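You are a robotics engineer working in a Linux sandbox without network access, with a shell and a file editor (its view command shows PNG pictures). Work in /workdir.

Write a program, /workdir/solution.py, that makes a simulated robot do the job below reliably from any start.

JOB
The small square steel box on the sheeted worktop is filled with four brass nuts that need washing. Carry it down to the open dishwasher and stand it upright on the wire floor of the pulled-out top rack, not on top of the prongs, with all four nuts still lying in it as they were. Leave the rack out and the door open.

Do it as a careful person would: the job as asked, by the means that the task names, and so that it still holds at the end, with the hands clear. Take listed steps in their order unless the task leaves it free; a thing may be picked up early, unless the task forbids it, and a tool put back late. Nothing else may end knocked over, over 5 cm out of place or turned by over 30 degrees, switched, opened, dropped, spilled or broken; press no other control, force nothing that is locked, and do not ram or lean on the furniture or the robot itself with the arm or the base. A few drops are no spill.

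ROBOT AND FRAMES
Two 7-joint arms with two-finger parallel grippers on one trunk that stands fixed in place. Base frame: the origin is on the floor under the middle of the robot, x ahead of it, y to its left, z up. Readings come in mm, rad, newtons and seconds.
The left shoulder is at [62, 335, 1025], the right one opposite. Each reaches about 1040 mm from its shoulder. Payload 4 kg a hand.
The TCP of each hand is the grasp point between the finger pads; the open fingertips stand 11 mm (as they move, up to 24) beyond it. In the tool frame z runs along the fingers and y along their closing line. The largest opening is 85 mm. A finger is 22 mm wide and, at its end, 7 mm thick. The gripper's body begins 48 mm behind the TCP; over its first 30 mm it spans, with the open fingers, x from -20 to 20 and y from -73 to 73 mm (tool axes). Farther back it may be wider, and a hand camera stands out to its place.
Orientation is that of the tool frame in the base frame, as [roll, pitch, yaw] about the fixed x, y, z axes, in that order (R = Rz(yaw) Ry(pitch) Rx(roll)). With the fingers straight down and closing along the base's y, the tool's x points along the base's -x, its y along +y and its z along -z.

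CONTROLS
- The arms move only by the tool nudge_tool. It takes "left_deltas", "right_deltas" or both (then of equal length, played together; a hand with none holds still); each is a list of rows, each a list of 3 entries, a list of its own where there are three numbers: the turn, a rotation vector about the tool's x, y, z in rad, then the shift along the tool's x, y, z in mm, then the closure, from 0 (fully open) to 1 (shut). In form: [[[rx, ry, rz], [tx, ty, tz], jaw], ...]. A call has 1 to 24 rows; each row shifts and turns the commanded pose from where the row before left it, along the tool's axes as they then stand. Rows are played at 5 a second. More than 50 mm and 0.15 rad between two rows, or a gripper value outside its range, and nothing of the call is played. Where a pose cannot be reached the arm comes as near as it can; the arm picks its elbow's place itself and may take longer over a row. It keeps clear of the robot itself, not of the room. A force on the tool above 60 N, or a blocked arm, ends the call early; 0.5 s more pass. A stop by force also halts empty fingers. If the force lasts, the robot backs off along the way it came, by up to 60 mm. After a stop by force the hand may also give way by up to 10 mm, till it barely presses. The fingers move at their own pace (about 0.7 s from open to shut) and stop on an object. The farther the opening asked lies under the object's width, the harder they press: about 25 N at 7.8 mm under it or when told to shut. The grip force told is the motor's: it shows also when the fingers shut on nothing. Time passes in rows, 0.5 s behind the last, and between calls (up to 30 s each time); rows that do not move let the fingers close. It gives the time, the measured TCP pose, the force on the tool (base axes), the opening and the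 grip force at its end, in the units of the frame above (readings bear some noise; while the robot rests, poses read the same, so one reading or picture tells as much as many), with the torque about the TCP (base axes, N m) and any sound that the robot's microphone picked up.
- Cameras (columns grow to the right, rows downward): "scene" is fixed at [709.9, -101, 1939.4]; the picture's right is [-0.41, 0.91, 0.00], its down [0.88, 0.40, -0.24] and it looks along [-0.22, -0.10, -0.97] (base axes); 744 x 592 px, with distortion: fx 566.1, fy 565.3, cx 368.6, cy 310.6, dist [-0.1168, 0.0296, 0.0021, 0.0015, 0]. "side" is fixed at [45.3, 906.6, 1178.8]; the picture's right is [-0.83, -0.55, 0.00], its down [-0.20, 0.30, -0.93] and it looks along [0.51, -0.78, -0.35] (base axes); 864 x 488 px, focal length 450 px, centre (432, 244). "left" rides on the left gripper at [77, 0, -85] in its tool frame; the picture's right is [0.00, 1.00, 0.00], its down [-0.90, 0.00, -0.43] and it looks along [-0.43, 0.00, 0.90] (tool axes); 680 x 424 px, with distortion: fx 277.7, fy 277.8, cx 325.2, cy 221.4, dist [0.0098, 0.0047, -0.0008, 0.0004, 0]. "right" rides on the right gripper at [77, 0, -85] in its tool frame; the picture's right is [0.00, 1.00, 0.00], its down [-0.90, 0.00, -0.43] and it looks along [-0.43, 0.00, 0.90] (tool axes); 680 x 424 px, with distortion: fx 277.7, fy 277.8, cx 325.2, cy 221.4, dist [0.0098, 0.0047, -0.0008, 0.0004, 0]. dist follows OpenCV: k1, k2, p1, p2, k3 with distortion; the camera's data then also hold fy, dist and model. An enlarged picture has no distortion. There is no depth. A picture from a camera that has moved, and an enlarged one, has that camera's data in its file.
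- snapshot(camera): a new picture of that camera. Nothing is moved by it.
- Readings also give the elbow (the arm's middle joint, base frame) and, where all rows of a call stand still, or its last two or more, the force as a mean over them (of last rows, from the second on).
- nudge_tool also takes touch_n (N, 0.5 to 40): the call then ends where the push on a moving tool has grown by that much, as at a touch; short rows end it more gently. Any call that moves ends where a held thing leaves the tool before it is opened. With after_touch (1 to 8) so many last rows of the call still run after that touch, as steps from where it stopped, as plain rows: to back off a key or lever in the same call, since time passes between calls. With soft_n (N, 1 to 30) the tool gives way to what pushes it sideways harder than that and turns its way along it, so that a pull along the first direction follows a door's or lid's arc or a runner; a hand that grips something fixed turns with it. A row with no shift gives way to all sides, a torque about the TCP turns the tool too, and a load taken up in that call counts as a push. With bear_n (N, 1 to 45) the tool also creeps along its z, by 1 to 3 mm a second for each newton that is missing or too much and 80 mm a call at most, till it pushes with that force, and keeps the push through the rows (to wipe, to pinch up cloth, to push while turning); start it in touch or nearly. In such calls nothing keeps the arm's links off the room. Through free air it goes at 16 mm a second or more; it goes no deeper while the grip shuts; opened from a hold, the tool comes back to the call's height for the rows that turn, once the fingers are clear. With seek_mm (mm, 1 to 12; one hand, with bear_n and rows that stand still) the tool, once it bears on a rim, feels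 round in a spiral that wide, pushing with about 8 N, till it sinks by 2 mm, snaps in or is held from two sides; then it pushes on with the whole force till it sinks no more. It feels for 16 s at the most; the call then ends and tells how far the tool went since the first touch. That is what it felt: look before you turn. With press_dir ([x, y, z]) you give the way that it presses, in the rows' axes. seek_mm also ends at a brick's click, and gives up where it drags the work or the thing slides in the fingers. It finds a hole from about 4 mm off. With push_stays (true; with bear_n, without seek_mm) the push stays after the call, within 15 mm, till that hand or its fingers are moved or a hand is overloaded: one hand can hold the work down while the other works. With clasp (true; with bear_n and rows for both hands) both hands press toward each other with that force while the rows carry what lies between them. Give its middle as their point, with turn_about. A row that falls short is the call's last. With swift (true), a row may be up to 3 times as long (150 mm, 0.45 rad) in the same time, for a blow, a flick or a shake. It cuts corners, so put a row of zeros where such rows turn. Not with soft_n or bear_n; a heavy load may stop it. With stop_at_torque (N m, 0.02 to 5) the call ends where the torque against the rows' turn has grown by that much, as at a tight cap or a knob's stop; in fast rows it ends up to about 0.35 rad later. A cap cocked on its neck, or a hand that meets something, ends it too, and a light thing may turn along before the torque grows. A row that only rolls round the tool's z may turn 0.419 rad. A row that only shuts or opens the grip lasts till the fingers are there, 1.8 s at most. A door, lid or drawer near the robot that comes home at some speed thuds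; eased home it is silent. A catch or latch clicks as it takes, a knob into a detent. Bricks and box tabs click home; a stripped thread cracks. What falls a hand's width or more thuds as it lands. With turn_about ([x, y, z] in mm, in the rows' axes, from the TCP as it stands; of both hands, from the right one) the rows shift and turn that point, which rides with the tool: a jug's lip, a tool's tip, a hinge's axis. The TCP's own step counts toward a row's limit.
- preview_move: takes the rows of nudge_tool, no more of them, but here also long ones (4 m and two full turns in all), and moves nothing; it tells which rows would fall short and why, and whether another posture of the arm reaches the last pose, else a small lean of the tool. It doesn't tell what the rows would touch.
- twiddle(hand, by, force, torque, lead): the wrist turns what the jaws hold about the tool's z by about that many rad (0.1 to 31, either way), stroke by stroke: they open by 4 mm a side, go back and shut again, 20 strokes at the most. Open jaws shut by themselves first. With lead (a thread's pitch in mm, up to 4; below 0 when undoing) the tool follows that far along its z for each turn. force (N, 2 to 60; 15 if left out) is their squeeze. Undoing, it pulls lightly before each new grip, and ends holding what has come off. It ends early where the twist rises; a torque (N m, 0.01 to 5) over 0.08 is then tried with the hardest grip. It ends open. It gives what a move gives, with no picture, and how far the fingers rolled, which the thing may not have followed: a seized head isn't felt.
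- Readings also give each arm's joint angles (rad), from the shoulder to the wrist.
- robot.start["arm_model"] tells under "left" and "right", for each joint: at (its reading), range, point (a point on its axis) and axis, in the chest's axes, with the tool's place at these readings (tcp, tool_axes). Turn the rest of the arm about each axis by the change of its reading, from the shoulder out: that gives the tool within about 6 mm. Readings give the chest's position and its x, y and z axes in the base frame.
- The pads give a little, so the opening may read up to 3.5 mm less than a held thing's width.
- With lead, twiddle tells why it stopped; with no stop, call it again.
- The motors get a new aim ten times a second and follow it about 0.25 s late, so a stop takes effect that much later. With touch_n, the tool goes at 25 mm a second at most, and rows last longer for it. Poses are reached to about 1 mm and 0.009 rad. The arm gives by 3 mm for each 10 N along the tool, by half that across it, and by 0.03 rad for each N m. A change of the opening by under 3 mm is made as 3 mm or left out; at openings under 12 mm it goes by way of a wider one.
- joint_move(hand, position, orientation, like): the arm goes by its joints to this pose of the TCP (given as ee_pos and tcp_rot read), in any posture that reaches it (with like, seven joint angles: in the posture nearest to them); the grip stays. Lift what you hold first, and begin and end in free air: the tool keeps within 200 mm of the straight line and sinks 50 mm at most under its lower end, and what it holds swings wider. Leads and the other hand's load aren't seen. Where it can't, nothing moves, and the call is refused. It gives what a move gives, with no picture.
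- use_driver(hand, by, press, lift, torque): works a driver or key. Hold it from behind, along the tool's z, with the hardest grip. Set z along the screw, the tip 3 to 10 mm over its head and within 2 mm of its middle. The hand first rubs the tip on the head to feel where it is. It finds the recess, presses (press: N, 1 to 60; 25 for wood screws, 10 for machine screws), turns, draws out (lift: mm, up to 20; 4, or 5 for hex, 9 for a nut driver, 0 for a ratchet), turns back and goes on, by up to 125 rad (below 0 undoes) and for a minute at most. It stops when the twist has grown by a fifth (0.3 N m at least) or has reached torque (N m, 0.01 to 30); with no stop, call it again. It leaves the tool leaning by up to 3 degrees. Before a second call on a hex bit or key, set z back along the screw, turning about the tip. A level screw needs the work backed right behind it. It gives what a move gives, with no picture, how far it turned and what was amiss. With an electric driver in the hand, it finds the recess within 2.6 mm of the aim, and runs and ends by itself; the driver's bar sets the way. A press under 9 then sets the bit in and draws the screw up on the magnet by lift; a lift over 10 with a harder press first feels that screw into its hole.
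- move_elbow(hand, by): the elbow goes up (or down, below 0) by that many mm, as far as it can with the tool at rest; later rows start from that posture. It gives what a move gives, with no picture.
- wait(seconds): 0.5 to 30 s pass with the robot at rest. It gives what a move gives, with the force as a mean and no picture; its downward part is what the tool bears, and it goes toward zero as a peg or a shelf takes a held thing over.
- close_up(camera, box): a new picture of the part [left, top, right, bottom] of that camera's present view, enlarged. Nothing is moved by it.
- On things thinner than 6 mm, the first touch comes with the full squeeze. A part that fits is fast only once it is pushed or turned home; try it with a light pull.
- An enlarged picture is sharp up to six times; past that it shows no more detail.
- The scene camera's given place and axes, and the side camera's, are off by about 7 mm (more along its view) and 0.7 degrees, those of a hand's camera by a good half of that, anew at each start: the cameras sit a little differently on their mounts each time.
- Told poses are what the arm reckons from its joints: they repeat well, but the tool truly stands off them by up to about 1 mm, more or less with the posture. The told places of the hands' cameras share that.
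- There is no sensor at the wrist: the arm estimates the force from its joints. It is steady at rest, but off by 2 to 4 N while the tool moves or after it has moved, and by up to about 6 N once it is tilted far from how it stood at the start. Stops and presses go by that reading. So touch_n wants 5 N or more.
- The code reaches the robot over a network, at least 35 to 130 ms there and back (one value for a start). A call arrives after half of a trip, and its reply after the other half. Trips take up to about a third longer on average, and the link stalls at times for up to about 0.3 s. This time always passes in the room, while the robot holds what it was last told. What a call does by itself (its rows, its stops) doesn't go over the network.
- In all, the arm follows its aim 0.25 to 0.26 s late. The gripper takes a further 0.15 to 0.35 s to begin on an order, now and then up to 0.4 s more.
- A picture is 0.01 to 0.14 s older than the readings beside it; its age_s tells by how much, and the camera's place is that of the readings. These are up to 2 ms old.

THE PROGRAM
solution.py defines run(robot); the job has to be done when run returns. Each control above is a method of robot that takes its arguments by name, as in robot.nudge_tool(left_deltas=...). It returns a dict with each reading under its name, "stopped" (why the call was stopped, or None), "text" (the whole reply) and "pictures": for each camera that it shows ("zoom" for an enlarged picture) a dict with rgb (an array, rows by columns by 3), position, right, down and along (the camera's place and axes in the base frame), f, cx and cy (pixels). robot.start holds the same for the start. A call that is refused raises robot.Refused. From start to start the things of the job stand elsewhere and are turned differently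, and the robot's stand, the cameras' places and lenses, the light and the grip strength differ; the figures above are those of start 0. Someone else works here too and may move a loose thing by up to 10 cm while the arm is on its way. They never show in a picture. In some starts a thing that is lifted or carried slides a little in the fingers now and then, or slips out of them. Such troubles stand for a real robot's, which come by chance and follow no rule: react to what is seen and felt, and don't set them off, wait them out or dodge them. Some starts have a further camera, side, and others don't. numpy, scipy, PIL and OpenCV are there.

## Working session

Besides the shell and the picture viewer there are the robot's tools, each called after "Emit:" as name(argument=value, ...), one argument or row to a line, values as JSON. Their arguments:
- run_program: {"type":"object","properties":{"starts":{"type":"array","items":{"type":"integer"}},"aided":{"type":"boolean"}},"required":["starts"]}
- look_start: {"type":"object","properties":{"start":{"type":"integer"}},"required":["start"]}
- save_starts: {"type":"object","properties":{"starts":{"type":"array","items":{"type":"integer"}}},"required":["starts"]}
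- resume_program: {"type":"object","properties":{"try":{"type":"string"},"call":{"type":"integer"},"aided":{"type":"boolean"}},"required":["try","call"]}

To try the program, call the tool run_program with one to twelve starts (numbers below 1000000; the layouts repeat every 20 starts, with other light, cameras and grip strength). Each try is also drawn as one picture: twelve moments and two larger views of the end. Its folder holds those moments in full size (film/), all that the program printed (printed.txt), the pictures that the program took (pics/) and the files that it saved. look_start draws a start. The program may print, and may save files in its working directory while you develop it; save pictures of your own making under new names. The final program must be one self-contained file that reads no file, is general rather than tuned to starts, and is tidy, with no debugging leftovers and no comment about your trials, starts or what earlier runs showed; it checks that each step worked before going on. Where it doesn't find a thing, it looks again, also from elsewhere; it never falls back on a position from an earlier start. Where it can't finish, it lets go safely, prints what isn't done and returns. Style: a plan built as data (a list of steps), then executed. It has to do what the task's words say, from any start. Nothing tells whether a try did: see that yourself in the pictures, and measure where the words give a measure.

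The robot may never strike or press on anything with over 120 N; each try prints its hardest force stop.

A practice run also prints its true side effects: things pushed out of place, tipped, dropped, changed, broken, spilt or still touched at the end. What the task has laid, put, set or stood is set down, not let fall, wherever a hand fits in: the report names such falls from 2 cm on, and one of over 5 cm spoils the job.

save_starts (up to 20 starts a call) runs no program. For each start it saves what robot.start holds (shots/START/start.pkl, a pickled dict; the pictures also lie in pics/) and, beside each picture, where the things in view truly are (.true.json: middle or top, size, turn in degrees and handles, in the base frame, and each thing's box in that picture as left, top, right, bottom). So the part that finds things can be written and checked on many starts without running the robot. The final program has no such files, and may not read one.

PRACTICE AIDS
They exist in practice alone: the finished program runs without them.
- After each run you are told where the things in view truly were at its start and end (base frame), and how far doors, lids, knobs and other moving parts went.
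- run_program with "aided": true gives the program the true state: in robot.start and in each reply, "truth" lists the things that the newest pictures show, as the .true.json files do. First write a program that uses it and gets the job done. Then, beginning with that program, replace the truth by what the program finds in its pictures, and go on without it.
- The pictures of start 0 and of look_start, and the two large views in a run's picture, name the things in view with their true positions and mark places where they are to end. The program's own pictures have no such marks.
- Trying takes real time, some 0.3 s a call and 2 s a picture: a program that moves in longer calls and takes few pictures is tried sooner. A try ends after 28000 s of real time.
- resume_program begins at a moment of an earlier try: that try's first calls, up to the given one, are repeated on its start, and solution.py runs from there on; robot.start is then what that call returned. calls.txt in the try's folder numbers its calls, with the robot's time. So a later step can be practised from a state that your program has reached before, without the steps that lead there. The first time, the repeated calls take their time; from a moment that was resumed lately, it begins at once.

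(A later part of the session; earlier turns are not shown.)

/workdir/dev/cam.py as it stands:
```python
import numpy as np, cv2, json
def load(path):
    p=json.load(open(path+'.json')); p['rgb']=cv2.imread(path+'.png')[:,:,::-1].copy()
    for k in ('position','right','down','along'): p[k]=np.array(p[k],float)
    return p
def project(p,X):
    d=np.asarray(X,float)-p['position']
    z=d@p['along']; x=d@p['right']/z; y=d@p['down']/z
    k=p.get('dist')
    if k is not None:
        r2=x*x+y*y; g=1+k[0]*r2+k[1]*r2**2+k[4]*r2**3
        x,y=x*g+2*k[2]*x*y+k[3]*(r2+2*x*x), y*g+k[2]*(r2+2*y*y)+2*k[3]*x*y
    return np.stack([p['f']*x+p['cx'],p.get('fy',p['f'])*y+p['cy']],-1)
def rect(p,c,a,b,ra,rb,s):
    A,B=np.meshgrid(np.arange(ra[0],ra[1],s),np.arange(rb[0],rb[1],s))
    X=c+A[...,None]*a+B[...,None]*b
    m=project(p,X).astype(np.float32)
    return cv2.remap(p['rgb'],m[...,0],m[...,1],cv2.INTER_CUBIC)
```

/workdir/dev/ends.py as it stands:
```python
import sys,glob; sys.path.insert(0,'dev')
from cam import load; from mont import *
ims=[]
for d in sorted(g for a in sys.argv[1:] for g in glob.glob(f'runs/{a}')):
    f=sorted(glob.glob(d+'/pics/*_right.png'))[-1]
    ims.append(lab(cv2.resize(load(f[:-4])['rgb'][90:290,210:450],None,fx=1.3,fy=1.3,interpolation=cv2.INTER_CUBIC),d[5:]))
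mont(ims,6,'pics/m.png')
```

Emit:
run_program(
  starts=[51,52,53,54,55,56,57,58,59,60,61,62],
)

```text
start 51: the program ran to its end; ended at 84 s after 33 calls; force stops 0; side effects: none; picture: runs/014_start51/film.png
truly, at the start (base frame, mm): steel back box middle [591.0, -279.0, 929.0], turned -45.0 degrees; top dishwasher rack floor top [556.0, 201.0, 485.0], turned -135.0 degrees; brass cap nut middle [571.0, -279.0, 923.0], turned -45.0 degrees; brass cap nut middle [591.0, -259.0, 923.0], turned -45.0 degrees; brass cap nut middle [591.0, -299.0, 923.0], turned -45.0 degrees; brass cap nut middle [610.0, -279.0, 923.0], turned -45.0 degrees
truly, at the end (base frame, mm): steel back box middle [372.0, 156.0, 502.0], turned 46.0 degrees; top dishwasher rack floor top [556.0, 201.0, 485.0], turned -135.0 degrees
truly, parts that move: top dishwasher rack slides from 0 (shut) to 410 (open) mm: 410 at the start, 410 to 410 on the way, 410 at the end; paint tin handle turns from -100 (shut) to 100 (open) degrees: -0 at the start, -0 to -0 on the way, -0 at the end; dehumidifier power switch turns from -12 (shut) to 12 (open) degrees: -12 at the start, -12 to -12 on the way, -12 at the end; dishwasher door turns from 0 (shut) to 88 (open) degrees: 88 at the start, 88 to 88 on the way, 88 at the end
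Done: the box stands on the rack's floor with all its nuts lying in it.

start 52: the program ran to its end; ended at 85 s after 33 calls; force stops 0; side effects: none; picture: runs/014_start52/film.png
truly, at the start (base frame, mm): steel back box middle [602.0, -220.0, 929.0], turned -45.0 degrees; top dishwasher rack floor top [591.0, 236.0, 485.0], turned -135.0 degrees; brass cap nut middle [582.0, -220.0, 923.0], turned -45.0 degrees; brass cap nut middle [602.0, -200.0, 923.0], turned -45.0 degrees; brass cap nut middle [602.0, -239.0, 923.0], turned -45.0 degrees; brass cap nut middle [622.0, -220.0, 923.0], turned -45.0 degrees
truly, at the end (base frame, mm): steel back box middle [406.0, 191.0, 502.0], turned 45.0 degrees; top dishwasher rack floor top [591.0, 236.0, 485.0], turned -135.0 degrees
truly, parts that move: top dishwasher rack slides from 0 (shut) to 410 (open) mm: 410 at the start, 410 to 410 on the way, 410 at the end; paint tin handle turns from -100 (shut) to 100 (open) degrees: -0 at the start, -0 to -0 on the way, -0 at the end; dehumidifier power switch turns from -12 (shut) to 12 (open) degrees: -12 at the start, -12 to -12 on the way, -12 at the end; dishwasher door turns from 0 (shut) to 88 (open) degrees: 88 at the start, 88 to 88 on the way, 88 at the end
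Done: the box stands on the rack's floor with all its nuts lying in it.

start 53: the program ran to its end; ended at 84 s after 33 calls; force stops 0; side effects: none; picture: runs/014_start53/film.png
truly, at the start (base frame, mm): steel back box middle [562.0, -251.0, 929.0], turned -45.0 degrees; top dishwasher rack floor top [556.0, 201.0, 485.0], turned -135.0 degrees; brass cap nut middle [542.0, -251.0, 923.0], turned -45.0 degrees; brass cap nut middle [562.0, -231.0, 923.0], turned -45.0 degrees; brass cap nut middle [562.0, -271.0, 923.0], turned -45.0 degrees; brass cap nut middle [582.0, -251.0, 923.0], turned -45.0 degrees; paint tin handle middle [806.0, -120.0, 1081.0], turned to -0.0 degrees (shut -100.0, open 100.0); paint tin middle [806.0, -120.0, 984.0], turned -37.0 degrees
truly, at the end (base frame, mm): steel back box middle [372.0, 155.0, 502.0], turned 44.0 degrees; top dishwasher rack floor top [556.0, 201.0, 485.0], turned -135.0 degrees
truly, parts that move: paint tin handle turns from -100 (shut) to 100 (open) degrees: -0 at the start, -0 to -0 on the way, -0 at the end; top dishwasher rack slides from 0 (shut) to 410 (open) mm: 410 at the start, 410 to 410 on the way, 410 at the end; dehumidifier power switch turns from -12 (shut) to 12 (open) degrees: -12 at the start, -12 to -12 on the way, -12 at the end; dishwasher door turns from 0 (shut) to 88 (open) degrees: 88 at the start, 88 to 88 on the way, 88 at the end
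Done: the box stands on the rack's floor with all its nuts lying in it.

start 54: the program ran to its end; ended at 87 s after 33 calls; force stops 0; side effects: none; picture: runs/014_start54/film.png
truly, at the start (base frame, mm): steel back box middle [588.0, -277.0, 929.0], turned -45.0 degrees; top dishwasher rack floor top [591.0, 165.0, 485.0], turned -135.0 degrees; brass cap nut middle [569.0, -277.0, 923.0], turned -45.0 degrees; brass cap nut middle [588.0, -257.0, 923.0], turned -45.0 degrees; brass cap nut middle [588.0, -297.0, 923.0], turned -45.0 degrees; brass cap nut middle [608.0, -277.0, 923.0], turned -45.0 degrees
truly, at the end (base frame, mm): steel back box middle [407.0, 120.0, 502.0], turned 45.0 degrees; top dishwasher rack floor top [591.0, 165.0, 485.0], turned -135.0 degrees
truly, parts that move: top dishwasher rack slides from 0 (shut) to 410 (open) mm: 410 at the start, 410 to 410 on the way, 410 at the end; paint tin handle turns from -100 (shut) to 100 (open) degrees: -0 at the start, -0 to -0 on the way, -0 at the end; dehumidifier power switch turns from -12 (shut) to 12 (open) degrees: -12 at the start, -12 to -12 on the way, -12 at the end; dishwasher door turns from 0 (shut) to 88 (open) degrees: 88 at the start, 88 to 88 on the way, 88 at the end
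Done: the box stands on the rack's floor with all its nuts lying in it.

start 55: the program ran to its end; ended at 74 s after 33 calls; force stops 0; side effects: none; picture: runs/014_start55/film.png
truly, at the start (base frame, mm): steel back box middle [632.0, -250.0, 929.0], turned -45.0 degrees; top dishwasher rack floor top [591.0, 236.0, 485.0], turned -135.0 degrees; dehumidifier fan dial middle [375.0, -615.0, 811.0], turned to 0.0 degrees (shut 0.0, open 90.0); dehumidifier power switch middle [439.0, -538.0, 803.0], turned to -12.0 degrees (shut -12.0, open 12.0)
truly, at the end (base frame, mm): steel back box middle [408.0, 192.0, 502.0], turned 45.0 degrees; top dishwasher rack floor top [591.0, 236.0, 485.0], turned -135.0 degrees
truly, parts that move: dehumidifier fan dial turns from 0 (shut) to 90 (open) degrees: 0 at the start, 0 to 0 on the way, 0 at the end; dehumidifier power switch turns from -12 (shut) to 12 (open) degrees: -12 at the start, -12 to -12 on the way, -12 at the end; top dishwasher rack slides from 0 (shut) to 410 (open) mm: 410 at the start, 410 to 410 on the way, 410 at the end; paint tin handle turns from -100 (shut) to 100 (open) degrees: -0 at the start, -0 to -0 on the way, -0 at the end; dishwasher door turns from 0 (shut) to 88 (open) degrees: 88 at the start, 88 to 88 on the way, 88 at the end
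Done: the box stands on the rack's floor with all its nuts lying in it.

start 56: the program ran to its end; ended at 86 s after 33 calls; force stops 0; side effects: none; picture: runs/014_start56/film.png
truly, at the start (base frame, mm): steel back box middle [533.0, -222.0, 929.0], turned -45.0 degrees; top dishwasher rack floor top [520.0, 236.0, 485.0], turned -135.0 degrees; brass cap nut middle [513.0, -222.0, 923.0], turned -45.0 degrees; brass cap nut middle [533.0, -202.0, 923.0], turned -45.0 degrees; brass cap nut middle [533.0, -242.0, 923.0], turned -45.0 degrees; brass cap nut middle [553.0, -222.0, 923.0], turned -45.0 degrees; paint tin handle middle [777.0, -91.0, 1081.0], turned to -0.0 degrees (shut -100.0, open 100.0)
truly, at the end (base frame, mm): steel back box middle [337.0, 193.0, 502.0], turned 45.0 degrees; top dishwasher rack floor top [520.0, 236.0, 485.0], turned -135.0 degrees
truly, parts that move: paint tin handle turns from -100 (shut) to 100 (open) degrees: -0 at the start, -0 to -0 on the way, -0 at the end; top dishwasher rack slides from 0 (shut) to 410 (open) mm: 410 at the start, 410 to 410 on the way, 410 at the end; dehumidifier power switch turns from -12 (shut) to 12 (open) degrees: -12 at the start, -12 to -12 on the way, -12 at the end; dishwasher door turns from 0 (shut) to 88 (open) degrees: 88 at the start, 88 to 88 on the way, 88 at the end
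Done: the box stands on the rack's floor with all its nuts lying in it.

start 57: the program ran to its end; ended at 74 s after 33 calls; force stops 0; side effects: none; picture: runs/014_start57/film.png
truly, at the start (base frame, mm): steel back box middle [625.0, -243.0, 929.0], turned -45.0 degrees; top dishwasher rack floor top [626.0, 201.0, 485.0], turned -135.0 degrees; dehumidifier fan dial middle [410.0, -650.0, 811.0], turned to 0.0 degrees (shut 0.0, open 90.0); dehumidifier power switch middle [474.0, -573.0, 803.0], turned to -12.0 degrees (shut -12.0, open 12.0)
truly, at the end (base frame, mm): steel back box middle [442.0, 159.0, 502.0], turned 44.0 degrees; top dishwasher rack floor top [626.0, 201.0, 485.0], turned -135.0 degrees
truly, parts that move: dehumidifier fan dial turns from 0 (shut) to 90 (open) degrees: 0 at the start, 0 to 0 on the way, 0 at the end; dehumidifier power switch turns from -12 (shut) to 12 (open) degrees: -12 at the start, -12 to -12 on the way, -12 at the end; top dishwasher rack slides from 0 (shut) to 410 (open) mm: 410 at the start, 410 to 410 on the way, 410 at the end; paint tin handle turns from -100 (shut) to 100 (open) degrees: -0 at the start, -0 to -0 on the way, -0 at the end; dishwasher door turns from 0 (shut) to 88 (open) degrees: 88 at the start, 88 to 88 on the way, 88 at the end
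Done: the box stands on the rack's floor with all its nuts lying in it.

start 58: the program ran to its end; ended at 70 s after 33 calls; force stops 0; side effects: none; picture: runs/014_start58/film.png
truly, at the start (base frame, mm): steel back box middle [643.0, -190.0, 929.0], turned -45.0 degrees; top dishwasher rack floor top [626.0, 272.0, 485.0], turned -135.0 degrees; dehumidifier fan dial middle [410.0, -580.0, 811.0], turned to 0.0 degrees (shut 0.0, open 90.0); dehumidifier power switch middle [474.0, -502.0, 803.0], turned to -12.0 degrees (shut -12.0, open 12.0)
truly, at the end (base frame, mm): steel back box middle [442.0, 227.0, 502.0], turned 45.0 degrees; top dishwasher rack floor top [627.0, 272.0, 485.0], turned -135.0 degrees
truly, parts that move: dehumidifier fan dial turns from 0 (shut) to 90 (open) degrees: 0 at the start, 0 to 0 on the way, 0 at the end; dehumidifier power switch turns from -12 (shut) to 12 (open) degrees: -12 at the start, -12 to -12 on the way, -12 at the end; top dishwasher rack slides from 0 (shut) to 410 (open) mm: 410 at the start, 410 to 410 on the way, 410 at the end; paint tin handle turns from -100 (shut) to 100 (open) degrees: -0 at the start, -0 to -0 on the way, -0 at the end; dishwasher door turns from 0 (shut) to 88 (open) degrees: 88 at the start, 88 to 88 on the way, 88 at the end
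Done: the box stands on the rack's floor with all its nuts lying in it.

start 59: the program ran to its end; ended at 75 s after 33 calls; force stops 0; side effects: none; picture: runs/014_start59/film.png
truly, at the start (base frame, mm): steel back box middle [683.0, -230.0, 929.0], turned -45.0 degrees; top dishwasher rack floor top [662.0, 236.0, 485.0], turned -135.0 degrees; dehumidifier fan dial middle [446.0, -615.0, 811.0], turned to 0.0 degrees (shut 0.0, open 90.0); dehumidifier power switch middle [510.0, -538.0, 803.0], turned to -12.0 degrees (shut -12.0, open 12.0)
truly, at the end (base frame, mm): steel back box middle [478.0, 192.0, 502.0], turned 45.0 degrees; top dishwasher rack floor top [662.0, 236.0, 485.0], turned -135.0 degrees
truly, parts that move: dehumidifier fan dial turns from 0 (shut) to 90 (open) degrees: 0 at the start, 0 to 0 on the way, 0 at the end; dehumidifier power switch turns from -12 (shut) to 12 (open) degrees: -12 at the start, -12 to -12 on the way, -12 at the end; top dishwasher rack slides from 0 (shut) to 410 (open) mm: 410 at the start, 410 to 410 on the way, 410 at the end; paint tin handle turns from -100 (shut) to 100 (open) degrees: -0 at the start, -0 to -0 on the way, -0 at the end; dishwasher door turns from 0 (shut) to 88 (open) degrees: 88 at the start, 88 to 88 on the way, 88 at the end
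Done: the box stands on the rack's floor with all its nuts lying in it.

start 60: the program ran to its end; ended at 75 s after 33 calls; force stops 0; side effects: none; picture: runs/014_start60/film.png
truly, at the start (base frame, mm): steel back box middle [668.0, -286.0, 929.0], turned -45.0 degrees; top dishwasher rack floor top [626.0, 201.0, 485.0], turned -135.0 degrees; dehumidifier fan dial middle [410.0, -651.0, 811.0], turned to 0.0 degrees (shut 0.0, open 90.0); dehumidifier power switch middle [474.0, -573.0, 803.0], turned to -12.0 degrees (shut -12.0, open 12.0)
truly, at the end (base frame, mm): steel back box middle [443.0, 157.0, 502.0], turned 44.0 degrees; top dishwasher rack floor top [626.0, 201.0, 485.0], turned -135.0 degrees
truly, parts that move: dehumidifier fan dial turns from 0 (shut) to 90 (open) degrees: 0 at the start, 0 to 0 on the way, 0 at the end; dehumidifier power switch turns from -12 (shut) to 12 (open) degrees: -12 at the start, -12 to -12 on the way, -12 at the end; top dishwasher rack slides from 0 (shut) to 410 (open) mm: 410 at the start, 410 to 410 on the way, 410 at the end; paint tin handle turns from -100 (shut) to 100 (open) degrees: -0 at the start, -0 to -0 on the way, -0 at the end; dishwasher door turns from 0 (shut) to 88 (open) degrees: 88 at the start, 88 to 88 on the way, 88 at the end
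Done: the box stands on the rack's floor with all its nuts lying in it.

start 61: the program ran to its end; ended at 74 s after 33 calls; force stops 0; side effects: none; picture: runs/014_start61/film.png
truly, at the start (base frame, mm): steel back box middle [627.0, -245.0, 929.0], turned -45.0 degrees; top dishwasher rack floor top [591.0, 236.0, 485.0], turned -135.0 degrees; dehumidifier fan dial middle [375.0, -615.0, 811.0], turned to 0.0 degrees (shut 0.0, open 90.0); dehumidifier power switch middle [439.0, -538.0, 803.0], turned to -12.0 degrees (shut -12.0, open 12.0)
truly, at the end (base frame, mm): steel back box middle [407.0, 189.0, 502.0], turned 45.0 degrees; top dishwasher rack floor top [591.0, 236.0, 485.0], turned -135.0 degrees
truly, parts that move: dehumidifier fan dial turns from 0 (shut) to 90 (open) degrees: 0 at the start, 0 to 0 on the way, 0 at the end; dehumidifier power switch turns from -12 (shut) to 12 (open) degrees: -12 at the start, -12 to -12 on the way, -12 at the end; top dishwasher rack slides from 0 (shut) to 410 (open) mm: 410 at the start, 410 to 410 on the way, 410 at the end; paint tin handle turns from -100 (shut) to 100 (open) degrees: -0 at the start, -0 to -0 on the way, -0 at the end; dishwasher door turns from 0 (shut) to 88 (open) degrees: 88 at the start, 88 to 88 on the way, 88 at the end
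Done: the box stands on the rack's floor with all its nuts lying in it.

start 62: the program ran to its end; ended at 83 s after 33 calls; force stops 0; side effects: none; picture: runs/014_start62/film.png
truly, at the start (base frame, mm): steel back box middle [587.0, -276.0, 929.0], turned -45.0 degrees; top dishwasher rack floor top [591.0, 165.0, 485.0], turned -135.0 degrees; brass cap nut middle [567.0, -276.0, 923.0], turned -45.0 degrees; brass cap nut middle [587.0, -256.0, 923.0], turned -45.0 degrees; brass cap nut middle [587.0, -296.0, 923.0], turned -45.0 degrees; brass cap nut middle [607.0, -276.0, 923.0], turned -45.0 degrees
truly, at the end (base frame, mm): steel back box middle [408.0, 120.0, 502.0], turned 45.0 degrees; top dishwasher rack floor top [591.0, 165.0, 485.0], turned -135.0 degrees
truly, parts that move: top dishwasher rack slides from 0 (shut) to 410 (open) mm: 410 at the start, 410 to 410 on the way, 410 at the end; paint tin handle turns from -100 (shut) to 100 (open) degrees: -0 at the start, -0 to -0 on the way, -0 at the end; dehumidifier power switch turns from -12 (shut) to 12 (open) degrees: -12 at the start, -12 to -12 on the way, -12 at the end; dishwasher door turns from 0 (shut) to 88 (open) degrees: 88 at the start, 88 to 88 on the way, 88 at the end
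Done: the box stands on the rack's floor with all its nuts lying in it.
```

```bash
cd /workdir && python dev/ends.py '014_*' && ls pics/m.png
```

```text
pics/m.png
```

View /workdir/pics/m.png

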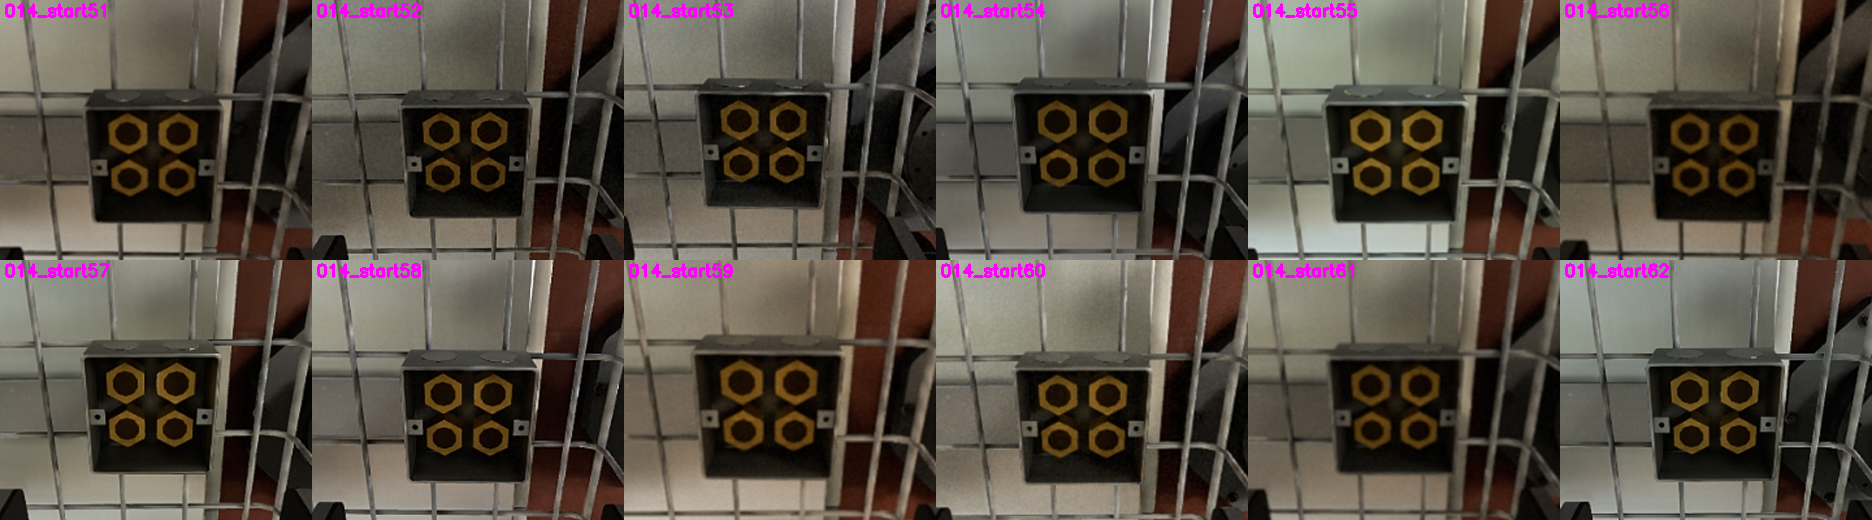

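Emit:
run_program(
  starts=[63,64,65,66,67,68,69,70,1071,2092,3113,4134],
)

```text
start 63: the program ran to its end; ended at 103 s after 56 calls; force stops 0; side effects: none; picture: runs/015_start63/film.png
truly, at the start (base frame, mm): steel back box middle [665.0, -212.0, 929.0], turned -45.0 degrees; top dishwasher rack floor top [626.0, 272.0, 485.0], turned -135.0 degrees; dehumidifier fan dial middle [410.0, -580.0, 811.0], turned to 0.0 degrees (shut 0.0, open 90.0); dehumidifier power switch middle [474.0, -502.0, 803.0], turned to -12.0 degrees (shut -12.0, open 12.0)
truly, at the end (base frame, mm): steel back box middle [443.0, 225.0, 502.0], turned 45.0 degrees; top dishwasher rack floor top [627.0, 272.0, 485.0], turned -135.0 degrees
truly, parts that move: dehumidifier fan dial turns from 0 (shut) to 90 (open) degrees: 0 at the start, 0 to 0 on the way, 0 at the end; dehumidifier power switch turns from -12 (shut) to 12 (open) degrees: -12 at the start, -12 to -12 on the way, -12 at the end; top dishwasher rack slides from 0 (shut) to 410 (open) mm: 410 at the start, 410 to 410 on the way, 410 at the end; paint tin handle turns from -100 (shut) to 100 (open) degrees: -0 at the start, -0 to -0 on the way, -0 at the end; dishwasher door turns from 0 (shut) to 88 (open) degrees: 88 at the start, 88 to 88 on the way, 88 at the end
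Setback in the step to carry the box toward the worktop's edge: the box slipped out of the fingers.
Setback in the step to lift the box: the box slipped out of the fingers.
Done: the box stands on the rack's floor with all its nuts lying in it.

start 64: the program ran to its end; ended at 73 s after 33 calls; force stops 0; side effects: none; picture: runs/015_start64/film.png
truly, at the start (base frame, mm): steel back box middle [619.0, -238.0, 929.0], turned -45.0 degrees; top dishwasher rack floor top [591.0, 236.0, 485.0], turned -135.0 degrees; dehumidifier fan dial middle [375.0, -615.0, 811.0], turned to 0.0 degrees (shut 0.0, open 90.0); dehumidifier power switch middle [439.0, -538.0, 803.0], turned to -12.0 degrees (shut -12.0, open 12.0)
truly, at the end (base frame, mm): steel back box middle [407.0, 191.0, 502.0], turned 45.0 degrees; top dishwasher rack floor top [591.0, 236.0, 485.0], turned -135.0 degrees
truly, parts that move: dehumidifier fan dial turns from 0 (shut) to 90 (open) degrees: 0 at the start, 0 to 0 on the way, 0 at the end; dehumidifier power switch turns from -12 (shut) to 12 (open) degrees: -12 at the start, -12 to -12 on the way, -12 at the end; top dishwasher rack slides from 0 (shut) to 410 (open) mm: 410 at the start, 410 to 410 on the way, 410 at the end; paint tin handle turns from -100 (shut) to 100 (open) degrees: -0 at the start, -0 to -0 on the way, -0 at the end; dishwasher door turns from 0 (shut) to 88 (open) degrees: 88 at the start, 88 to 88 on the way, 88 at the end
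Done: the box stands on the rack's floor with all its nuts lying in it.

start 65: the program ran to its end; ended at 94 s after 42 calls; force stops 0; side effects: brass nut tipped; brass nut tipped; brass nut tipped; back box tipped; brass nut was pushed out of place; brass nut was pushed out of place; picture: runs/015_start65/film.png
truly, at the start (base frame, mm): steel back box middle [594.0, -212.0, 929.0], turned -45.0 degrees; top dishwasher rack floor top [591.0, 236.0, 485.0], turned -135.0 degrees; brass cap nut middle [574.0, -212.0, 923.0], turned -45.0 degrees; brass cap nut middle [594.0, -192.0, 923.0], turned -45.0 degrees; brass cap nut middle [594.0, -232.0, 923.0], turned -45.0 degrees; brass cap nut middle [614.0, -212.0, 923.0], turned -45.0 degrees; paint tin handle middle [838.0, -81.0, 1081.0], turned to -0.0 degrees (shut -100.0, open 100.0); paint tin middle [838.0, -81.0, 984.0], turned -37.0 degrees
truly, at the end (base frame, mm): steel back box middle [466.0, 69.0, 520.0], turned 37.0 degrees; top dishwasher rack floor top [591.0, 236.0, 485.0], turned -135.0 degrees; brass cap nut middle [454.0, 78.0, 498.0], turned 37.0 degrees; brass cap nut middle [470.0, 58.0, 498.0], turned 37.0 degrees; brass cap nut middle [510.0, 90.0, 492.0], turned 95.0 degrees; top dishwasher rack middle [591.0, 236.0, 494.0], slid to 409.9 (shut 0.0, open 410.0); brass cap nut middle [764.0, 190.0, 492.0], turned -172.0 degrees
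truly, parts that move: paint tin handle turns from -100 (shut) to 100 (open) degrees: -0 at the start, -0 to -0 on the way, -0 at the end; top dishwasher rack slides from 0 (shut) to 410 (open) mm: 410 at the start, 409.9 to 410 on the way, 409.9 at the end; dehumidifier power switch turns from -12 (shut) to 12 (open) degrees: -12 at the start, -12 to -12 on the way, -12 at the end
Setback in the step to carry the box down to the rack: the box slipped out of the fingers.
Setback in the step to find the box: the box was not found standing upright.
Setback in the step to find the box: the box was not found standing upright.
Not done: find the box; grip the box; lift the box; carry the box toward the worktop's edge; carry the box down to the rack; stand the box on the rack's floor; let go of the box; check that the box stands level; take the hand away.

start 66: the program ran to its end; ended at 84 s after 33 calls; force stops 0; side effects: none; picture: runs/015_start66/film.png
truly, at the start (base frame, mm): steel back box middle [595.0, -284.0, 929.0], turned -45.0 degrees; top dishwasher rack floor top [591.0, 166.0, 485.0], turned -135.0 degrees; brass cap nut middle [576.0, -284.0, 923.0], turned -45.0 degrees; brass cap nut middle [595.0, -264.0, 923.0], turned -45.0 degrees; brass cap nut middle [596.0, -304.0, 923.0], turned -45.0 degrees; brass cap nut middle [615.0, -284.0, 923.0], turned -45.0 degrees
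truly, at the end (base frame, mm): steel back box middle [407.0, 120.0, 502.0], turned 45.0 degrees; top dishwasher rack floor top [591.0, 166.0, 485.0], turned -135.0 degrees
truly, parts that move: top dishwasher rack slides from 0 (shut) to 410 (open) mm: 410 at the start, 410 to 410 on the way, 410 at the end; paint tin handle turns from -100 (shut) to 100 (open) degrees: -0 at the start, -0 to -0 on the way, -0 at the end; dehumidifier power switch turns from -12 (shut) to 12 (open) degrees: -12 at the start, -12 to -12 on the way, -12 at the end; dishwasher door turns from 0 (shut) to 88 (open) degrees: 88 at the start, 88 to 88 on the way, 88 at the end
Done: the box stands on the rack's floor with all its nuts lying in it.

start 67: the program ran to its end; ended at 80 s after 33 calls; force stops 0; side effects: none; picture: runs/015_start67/film.png
truly, at the start (base frame, mm): steel back box middle [636.0, -183.0, 929.0], turned -45.0 degrees; top dishwasher rack floor top [626.0, 272.0, 485.0], turned -135.0 degrees; dehumidifier fan dial middle [410.0, -580.0, 811.0], turned to 0.0 degrees (shut 0.0, open 90.0); dehumidifier power switch middle [474.0, -502.0, 803.0], turned to -12.0 degrees (shut -12.0, open 12.0)
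truly, at the end (base frame, mm): steel back box middle [442.0, 227.0, 502.0], turned 45.0 degrees; top dishwasher rack floor top [626.0, 272.0, 485.0], turned -135.0 degrees
truly, parts that move: dehumidifier fan dial turns from 0 (shut) to 90 (open) degrees: 0 at the start, 0 to 0 on the way, 0 at the end; dehumidifier power switch turns from -12 (shut) to 12 (open) degrees: -12 at the start, -12 to -12 on the way, -12 at the end; top dishwasher rack slides from 0 (shut) to 410 (open) mm: 410 at the start, 410 to 410 on the way, 410 at the end; paint tin handle turns from -100 (shut) to 100 (open) degrees: -0 at the start, -0 to -0 on the way, -0 at the end; dishwasher door turns from 0 (shut) to 88 (open) degrees: 88 at the start, 88 to 88 on the way, 88 at the end
Done: the box stands on the rack's floor with all its nuts lying in it.

start 68: the program ran to its end; ended at 80 s after 33 calls; force stops 0; side effects: none; picture: runs/015_start68/film.png
truly, at the start (base frame, mm): steel back box middle [574.0, -262.0, 929.0], turned -45.0 degrees; top dishwasher rack floor top [556.0, 201.0, 485.0], turned -135.0 degrees; brass cap nut middle [554.0, -262.0, 923.0], turned -45.0 degrees; brass cap nut middle [574.0, -242.0, 923.0], turned -45.0 degrees; brass cap nut middle [574.0, -282.0, 923.0], turned -45.0 degrees; brass cap nut middle [593.0, -262.0, 923.0], turned -45.0 degrees
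truly, at the end (base frame, mm): steel back box middle [375.0, 154.0, 502.0], turned 45.0 degrees; top dishwasher rack floor top [556.0, 201.0, 485.0], turned -135.0 degrees
truly, parts that move: top dishwasher rack slides from 0 (shut) to 410 (open) mm: 410 at the start, 410 to 410 on the way, 410 at the end; paint tin handle turns from -100 (shut) to 100 (open) degrees: -0 at the start, -0 to -0 on the way, -0 at the end; dehumidifier power switch turns from -12 (shut) to 12 (open) degrees: -12 at the start, -12 to -12 on the way, -12 at the end; dishwasher door turns from 0 (shut) to 88 (open) degrees: 88 at the start, 88 to 88 on the way, 88 at the end
Done: the box stands on the rack's floor with all its nuts lying in it.

start 69: the program ran to its end; ended at 123 s after 70 calls; force stops 0; side effects: none; picture: runs/015_start69/film.png
truly, at the start (base frame, mm): steel back box middle [658.0, -206.0, 929.0], turned -45.0 degrees; top dishwasher rack floor top [626.0, 272.0, 485.0], turned -135.0 degrees; dehumidifier fan dial middle [410.0, -580.0, 811.0], turned to 0.0 degrees (shut 0.0, open 90.0); dehumidifier power switch middle [474.0, -502.0, 803.0], turned to -12.0 degrees (shut -12.0, open 12.0)
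truly, at the end (base frame, mm): steel back box middle [443.0, 226.0, 502.0], turned 45.0 degrees; top dishwasher rack floor top [626.0, 272.0, 485.0], turned -135.0 degrees
truly, parts that move: dehumidifier fan dial turns from 0 (shut) to 90 (open) degrees: 0 at the start, 0 to 0 on the way, 0 at the end; dehumidifier power switch turns from -12 (shut) to 12 (open) degrees: -12 at the start, -12 to -12 on the way, -12 at the end; top dishwasher rack slides from 0 (shut) to 410 (open) mm: 410 at the start, 410 to 410 on the way, 410 at the end; paint tin handle turns from -100 (shut) to 100 (open) degrees: -0 at the start, -0 to -0 on the way, -0 at the end; dishwasher door turns from 0 (shut) to 88 (open) degrees: 88 at the start, 88 to 88 on the way, 88 at the end
Setback in the step to carry the box toward the worktop's edge: the box slipped out of the fingers.
Setback in the step to carry the box toward the worktop's edge: the box slid down to the fingertips.
Setback in the step to lift the box: the box slipped out of the fingers.
Done: the box stands on the rack's floor with all its nuts lying in it.

start 70: the program ran to its end; ended at 84 s after 33 calls; force stops 0; side effects: none; picture: runs/015_start70/film.png
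truly, at the start (base frame, mm): steel back box middle [513.0, -201.0, 929.0], turned -45.0 degrees; top dishwasher rack floor top [520.0, 236.0, 485.0], turned -135.0 degrees; brass cap nut middle [493.0, -201.0, 923.0], turned -45.0 degrees; brass cap nut middle [513.0, -182.0, 923.0], turned -45.0 degrees; brass cap nut middle [513.0, -221.0, 923.0], turned -45.0 degrees; brass cap nut middle [533.0, -201.0, 923.0], turned -45.0 degrees; paint tin handle middle [757.0, -70.0, 1081.0], turned to -0.0 degrees (shut -100.0, open 100.0)
truly, at the end (base frame, mm): steel back box middle [337.0, 191.0, 502.0], turned 46.0 degrees; top dishwasher rack floor top [520.0, 236.0, 485.0], turned -135.0 degrees
truly, parts that move: paint tin handle turns from -100 (shut) to 100 (open) degrees: -0 at the start, -0 to -0 on the way, -0 at the end; top dishwasher rack slides from 0 (shut) to 410 (open) mm: 410 at the start, 410 to 410 on the way, 410 at the end; dehumidifier power switch turns from -12 (shut) to 12 (open) degrees: -12 at the start, -12 to -12 on the way, -12 at the end; dishwasher door turns from 0 (shut) to 88 (open) degrees: 88 at the start, 88 to 88 on the way, 88 at the end
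Done: the box stands on the rack's floor with all its nuts lying in it.

start 1071: the program ran to its end; ended at 89 s after 33 calls; force stops 0; side effects: none; picture: runs/015_start1071/film.png
truly, at the start (base frame, mm): steel back box middle [591.0, -279.0, 929.0], turned -45.0 degrees; top dishwasher rack floor top [556.0, 201.0, 485.0], turned -135.0 degrees; brass cap nut middle [571.0, -279.0, 923.0], turned -45.0 degrees; brass cap nut middle [591.0, -259.0, 923.0], turned -45.0 degrees; brass cap nut middle [591.0, -299.0, 923.0], turned -45.0 degrees; brass cap nut middle [610.0, -279.0, 923.0], turned -45.0 degrees
truly, at the end (base frame, mm): steel back box middle [373.0, 156.0, 502.0], turned 46.0 degrees; top dishwasher rack floor top [556.0, 201.0, 485.0], turned -135.0 degrees
truly, parts that move: top dishwasher rack slides from 0 (shut) to 410 (open) mm: 410 at the start, 410 to 410 on the way, 410 at the end; paint tin handle turns from -100 (shut) to 100 (open) degrees: -0 at the start, -0 to -0 on the way, -0 at the end; dehumidifier power switch turns from -12 (shut) to 12 (open) degrees: -12 at the start, -12 to -12 on the way, -12 at the end; dishwasher door turns from 0 (shut) to 88 (open) degrees: 88 at the start, 88 to 88 on the way, 88 at the end
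Done: the box stands on the rack's floor with all its nuts lying in it.

start 2092: the program ran to its end; ended at 74 s after 33 calls; force stops 0; side effects: none; picture: runs/015_start2092/film.png
truly, at the start (base frame, mm): steel back box middle [602.0, -220.0, 929.0], turned -45.0 degrees; top dishwasher rack floor top [591.0, 236.0, 485.0], turned -135.0 degrees; dehumidifier fan dial middle [375.0, -615.0, 811.0], turned to 0.0 degrees (shut 0.0, open 90.0); dehumidifier power switch middle [439.0, -538.0, 803.0], turned to -12.0 degrees (shut -12.0, open 12.0)
truly, at the end (base frame, mm): steel back box middle [407.0, 193.0, 502.0], turned 45.0 degrees; top dishwasher rack floor top [591.0, 236.0, 485.0], turned -135.0 degrees
truly, parts that move: dehumidifier fan dial turns from 0 (shut) to 90 (open) degrees: 0 at the start, 0 to 0 on the way, 0 at the end; dehumidifier power switch turns from -12 (shut) to 12 (open) degrees: -12 at the start, -12 to -12 on the way, -12 at the end; top dishwasher rack slides from 0 (shut) to 410 (open) mm: 410 at the start, 410 to 410 on the way, 410 at the end; paint tin handle turns from -100 (shut) to 100 (open) degrees: -0 at the start, -0 to -0 on the way, -0 at the end; dishwasher door turns from 0 (shut) to 88 (open) degrees: 88 at the start, 88 to 88 on the way, 88 at the end
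Done: the box stands on the rack's floor with all its nuts lying in it.

start 3113: the program ran to its end; ended at 83 s after 33 calls; force stops 0; side effects: none; picture: runs/015_start3113/film.png
truly, at the start (base frame, mm): steel back box middle [562.0, -251.0, 929.0], turned -45.0 degrees; top dishwasher rack floor top [556.0, 201.0, 485.0], turned -135.0 degrees; brass cap nut middle [542.0, -251.0, 923.0], turned -45.0 degrees; brass cap nut middle [562.0, -231.0, 923.0], turned -45.0 degrees; brass cap nut middle [562.0, -271.0, 923.0], turned -45.0 degrees; brass cap nut middle [582.0, -251.0, 923.0], turned -45.0 degrees
truly, at the end (base frame, mm): steel back box middle [372.0, 157.0, 502.0], turned 45.0 degrees; top dishwasher rack floor top [556.0, 201.0, 485.0], turned -135.0 degrees
truly, parts that move: top dishwasher rack slides from 0 (shut) to 410 (open) mm: 410 at the start, 410 to 410 on the way, 410 at the end; paint tin handle turns from -100 (shut) to 100 (open) degrees: -0 at the start, -0 to -0 on the way, -0 at the end; dehumidifier power switch turns from -12 (shut) to 12 (open) degrees: -12 at the start, -12 to -12 on the way, -12 at the end; dishwasher door turns from 0 (shut) to 88 (open) degrees: 88 at the start, 88 to 88 on the way, 88 at the end
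Done: the box stands on the rack's floor with all its nuts lying in it.

start 4134: the program ran to its end; ended at 72 s after 33 calls; force stops 0; side effects: none; picture: runs/015_start4134/film.png
truly, at the start (base frame, mm): steel back box middle [588.0, -277.0, 929.0], turned -45.0 degrees; top dishwasher rack floor top [591.0, 166.0, 485.0], turned -135.0 degrees; dehumidifier fan dial middle [375.0, -686.0, 811.0], turned to 0.0 degrees (shut 0.0, open 90.0); dehumidifier power switch middle [439.0, -608.0, 803.0], turned to -12.0 degrees (shut -12.0, open 12.0)
truly, at the end (base frame, mm): steel back box middle [409.0, 120.0, 502.0], turned 46.0 degrees; top dishwasher rack floor top [591.0, 166.0, 485.0], turned -135.0 degrees
truly, parts that move: dehumidifier fan dial turns from 0 (shut) to 90 (open) degrees: 0 at the start, 0 to 0 on the way, 0 at the end; dehumidifier power switch turns from -12 (shut) to 12 (open) degrees: -12 at the start, -12 to -12 on the way, -12 at the end; top dishwasher rack slides from 0 (shut) to 410 (open) mm: 410 at the start, 410 to 410 on the way, 410 at the end; paint tin handle turns from -100 (shut) to 100 (open) degrees: -0 at the start, -0 to -0 on the way, -0 at the end; dishwasher door turns from 0 (shut) to 88 (open) degrees: 88 at the start, 88 to 88 on the way, 88 at the end
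Done: the box stands on the rack's floor with all its nuts lying in it.
```

```bash
cd /workdir && cat runs/015_start65/calls.txt | cut -c1-260; ls runs/015_start65 runs/015_start65/pics; cat dev/strip.py; python dev/strip.py 015_start65
```

```text
1 4.3 s joint_move
2 18.6 s joint_move
3 19.6 s nudge_tool
4 27.7 s nudge_tool
5 27.7 s snapshot
6 32.2 s nudge_tool
7 34.3 s nudge_tool
8 34.4 s snapshot
9 36.8 s nudge_tool
10 39.3 s nudge_tool
11 39.3 s snapshot
12 43.9 s nudge_tool
13 44.0 s snapshot
14 45.7 s nudge_tool
15 45.8 s snapshot
16 47.4 s nudge_tool
17 50.3 s nudge_tool
18 50.3 s snapshot
19 52.9 s nudge_tool
20 54.5 s nudge_tool
21 56.6 s nudge_tool
22 56.7 s snapshot
23 60.6 s nudge_tool
24 62.8 s nudge_tool
25 62.8 s snapshot
26 64.6 s nudge_tool
27 64.6 s snapshot
28 69.2 s nudge_tool
29 69.3 s snapshot
30 73.9 s nudge_tool
31 74.8 s nudge_tool
32 77.6 s nudge_tool
33 77.6 s snapshot
34 77.7 s snapshot
35 80.5 s nudge_tool
36 80.5 s snapshot
37 85.1 s nudge_tool
38 85.1 s snapshot
39 89.7 s nudge_tool
40 90.8 s nudge_tool
41 93.5 s nudge_tool
42 93.5 s snapshot
runs/015_start65:
calls.txt
film
film.png
pics
printed.txt
solution.py

runs/015_start65/pics:
000_left.json
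000_left.png
000_right.json
000_right.png
000_scene.json
000_scene.png
000_side.json
000_side.png
007_right.json
007_right.png
011_right.json
011_right.png
014_scene.json
014_scene.png
016_right.json
016_right.png
019_right.json
019_right.png
022_right.json
022_right.png
027_right.json
027_right.png
031_right.json
031_right.png
033_scene.json
033_scene.png
035_right.json
035_right.png
040_right.json
040_right.png
041_right.json
041_right.png
044_scene.json
044_scene.png
046_right.json
046_right.png
051_right.json
051_right.png
import sys,glob; sys.path.insert(0,'dev')
from cam import load; from mont import *
ims=[]
for d in sys.argv[1:]:
    for f in sorted(glob.glob(f'runs/{d}/pics/*_right.png'))[3:]:
        ims.append(lab(load(f[:-4])['rgb'],d[4:]+' '+f[-13:-10]))
mont(ims,5,'pics/s.png',0.56)
```

View /workdir/runs/015_start65/film.png

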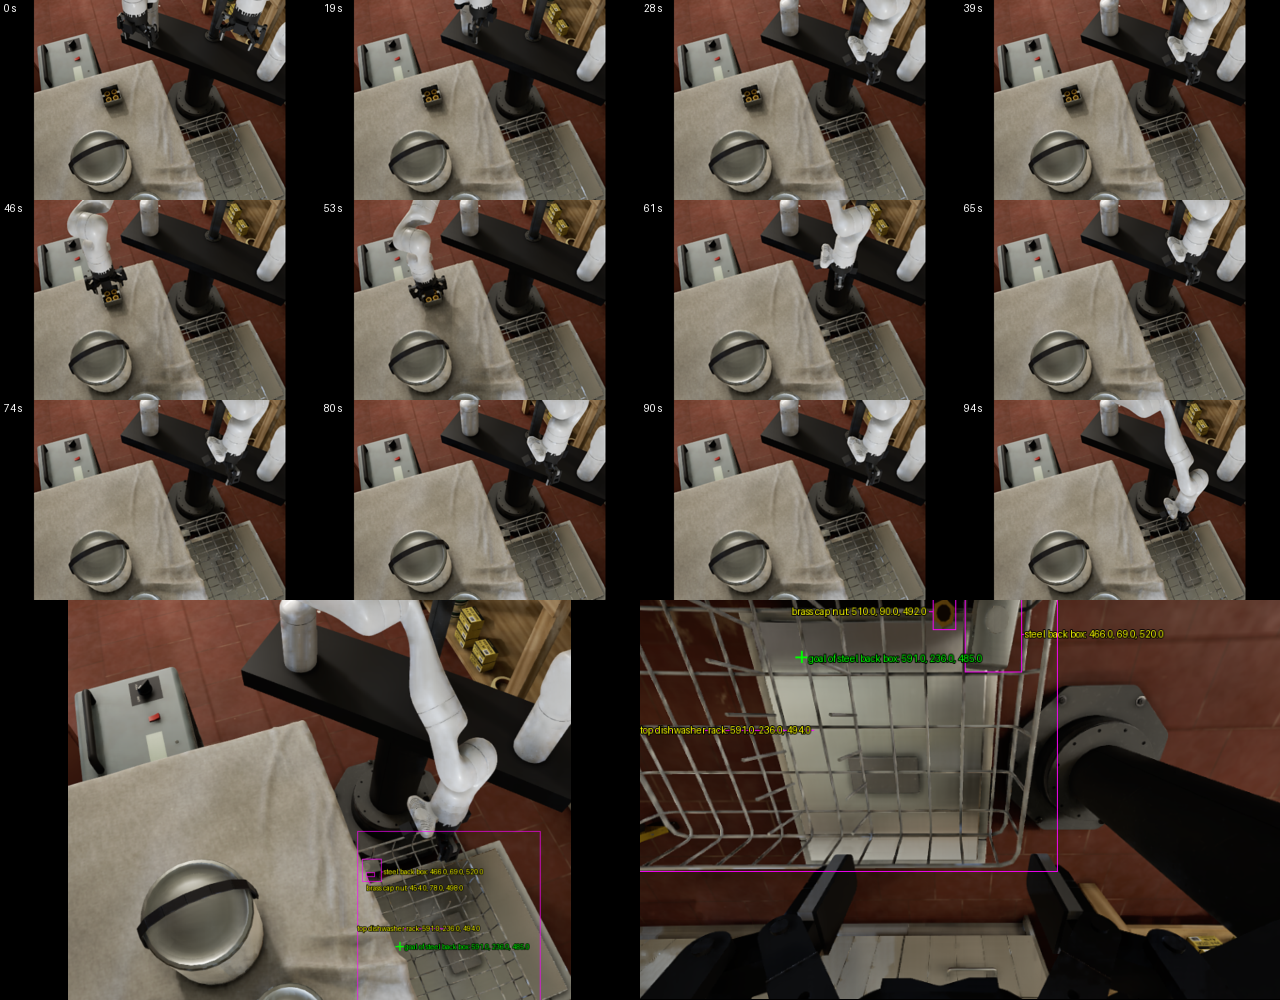

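View /workdir/pics/s.png

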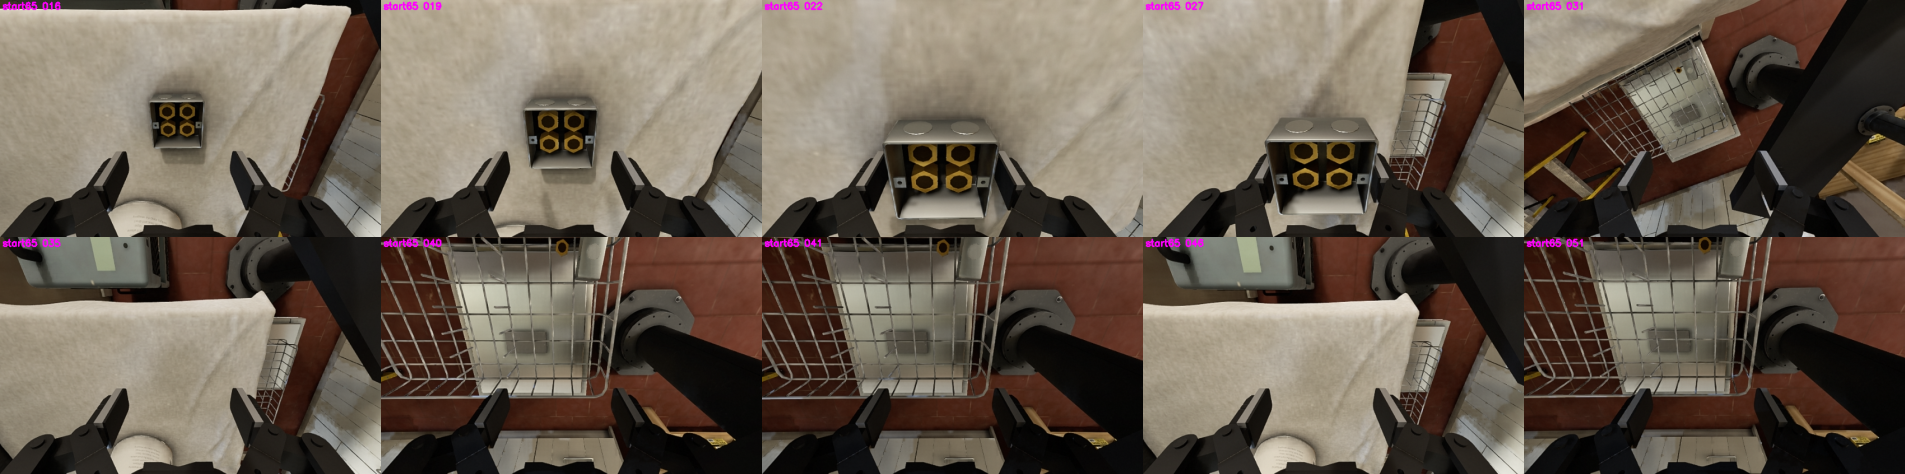

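```bash
cd /workdir && ls runs/015_start65/film; cat runs/015_start65/pics/027_right.json; echo; cat runs/015_start65/pics/031_right.json; echo; for r in runs/*/; do n=$(grep -c "slipped\|slid down" $r/printed.txt); if [ $n -gt 0 ]; then echo $r; grep "slipped\|slid down" $r/printed.txt; fi; done; ls runs | wc -l
```

```text
00_0s.png
01_19s.png
02_28s.png
03_39s.png
04_46s.png
05_53s.png
06_61s.png
07_65s.png
08_74s.png
09_80s.png
10_90s.png
11_94s.png
{"position": [456.0, -180.5, 1057.7], "right": [-0.7088, 0.7051, 0.0168], "down": [0.6451, 0.6386, 0.4194], "along": [0.2851, 0.3082, -0.9076], "f": 277.7, "cx": 325.2, "cy": 221.4, "fy": 277.8, "dist": [0.0098, 0.0047, -0.0008, 0.0004, 0], "model": "radial", "age_s": 0.026}
{"position": [441.7, -1.6, 1119.6], "right": [-0.9408, -0.3389, 0.0103], "down": [-0.3014, 0.8498, 0.4324], "along": [-0.1552, 0.4037, -0.9016], "f": 277.7, "cx": 325.2, "cy": 221.4, "fy": 277.8, "dist": [0.0098, 0.0047, -0.0008, 0.0004, 0], "model": "radial", "age_s": 0.048}
runs/006_start27/
Could not lift the box: the box slipped out of the fingers.
runs/007_start46/
Setback in the step to carry the box down over the rack: the box slipped out of the fingers.
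Setback in the step to carry the box down over the rack: the box slipped out of the fingers.
runs/007_start48/
Setback in the step to carry the box down over the rack: the box slipped out of the fingers.
Setback in the step to carry the box down over the rack: the box slipped out of the fingers.
runs/008_start10/
Setback in the step to lift the box: the box slipped out of the fingers.
runs/010_start10/
Setback in the step to carry the box toward the worktop's edge: the box slid down to the fingertips.
Setback in the step to lift the box: the box slipped out of the fingers.
Setback in the step to lift the box: the box slipped out of the fingers.
runs/010_start19/
Setback in the step to carry the box toward the worktop's edge: the box slid down to the fingertips.
runs/010_start27/
Setback in the step to carry the box toward the worktop's edge: the box slid down to the fingertips.
runs/010_start3/
Setback in the step to carry the box toward the worktop's edge: the box slid down to the fingertips.
runs/011_start10/
Setback in the step to carry the box toward the worktop's edge: the box slipped out of the fingers.
runs/011_start27/
Setback in the step to carry the box toward the worktop's edge: the box slipped out of the fingers.
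runs/012_start0/
Setback in the step to carry the box toward the worktop's edge: the box slipped out of the fingers.
runs/013_start0/
Setback in the step to lift the box: the box slipped out of the fingers.
runs/013_start3/
Setback in the step to lift the box: the box slipped out of the fingers.
runs/015_start63/
Setback in the step to carry the box toward the worktop's edge: the box slipped out of the fingers.
Setback in the step to lift the box: the box slipped out of the fingers.
runs/015_start65/
Setback in the step to carry the box down to the rack: the box slipped out of the fingers.
runs/015_start69/
Setback in the step to carry the box toward the worktop's edge: the box slipped out of the fingers.
Setback in the step to carry the box toward the worktop's edge: the box slid down to the fingertips.
Setback in the step to lift the box: the box slipped out of the fingers.
79
```

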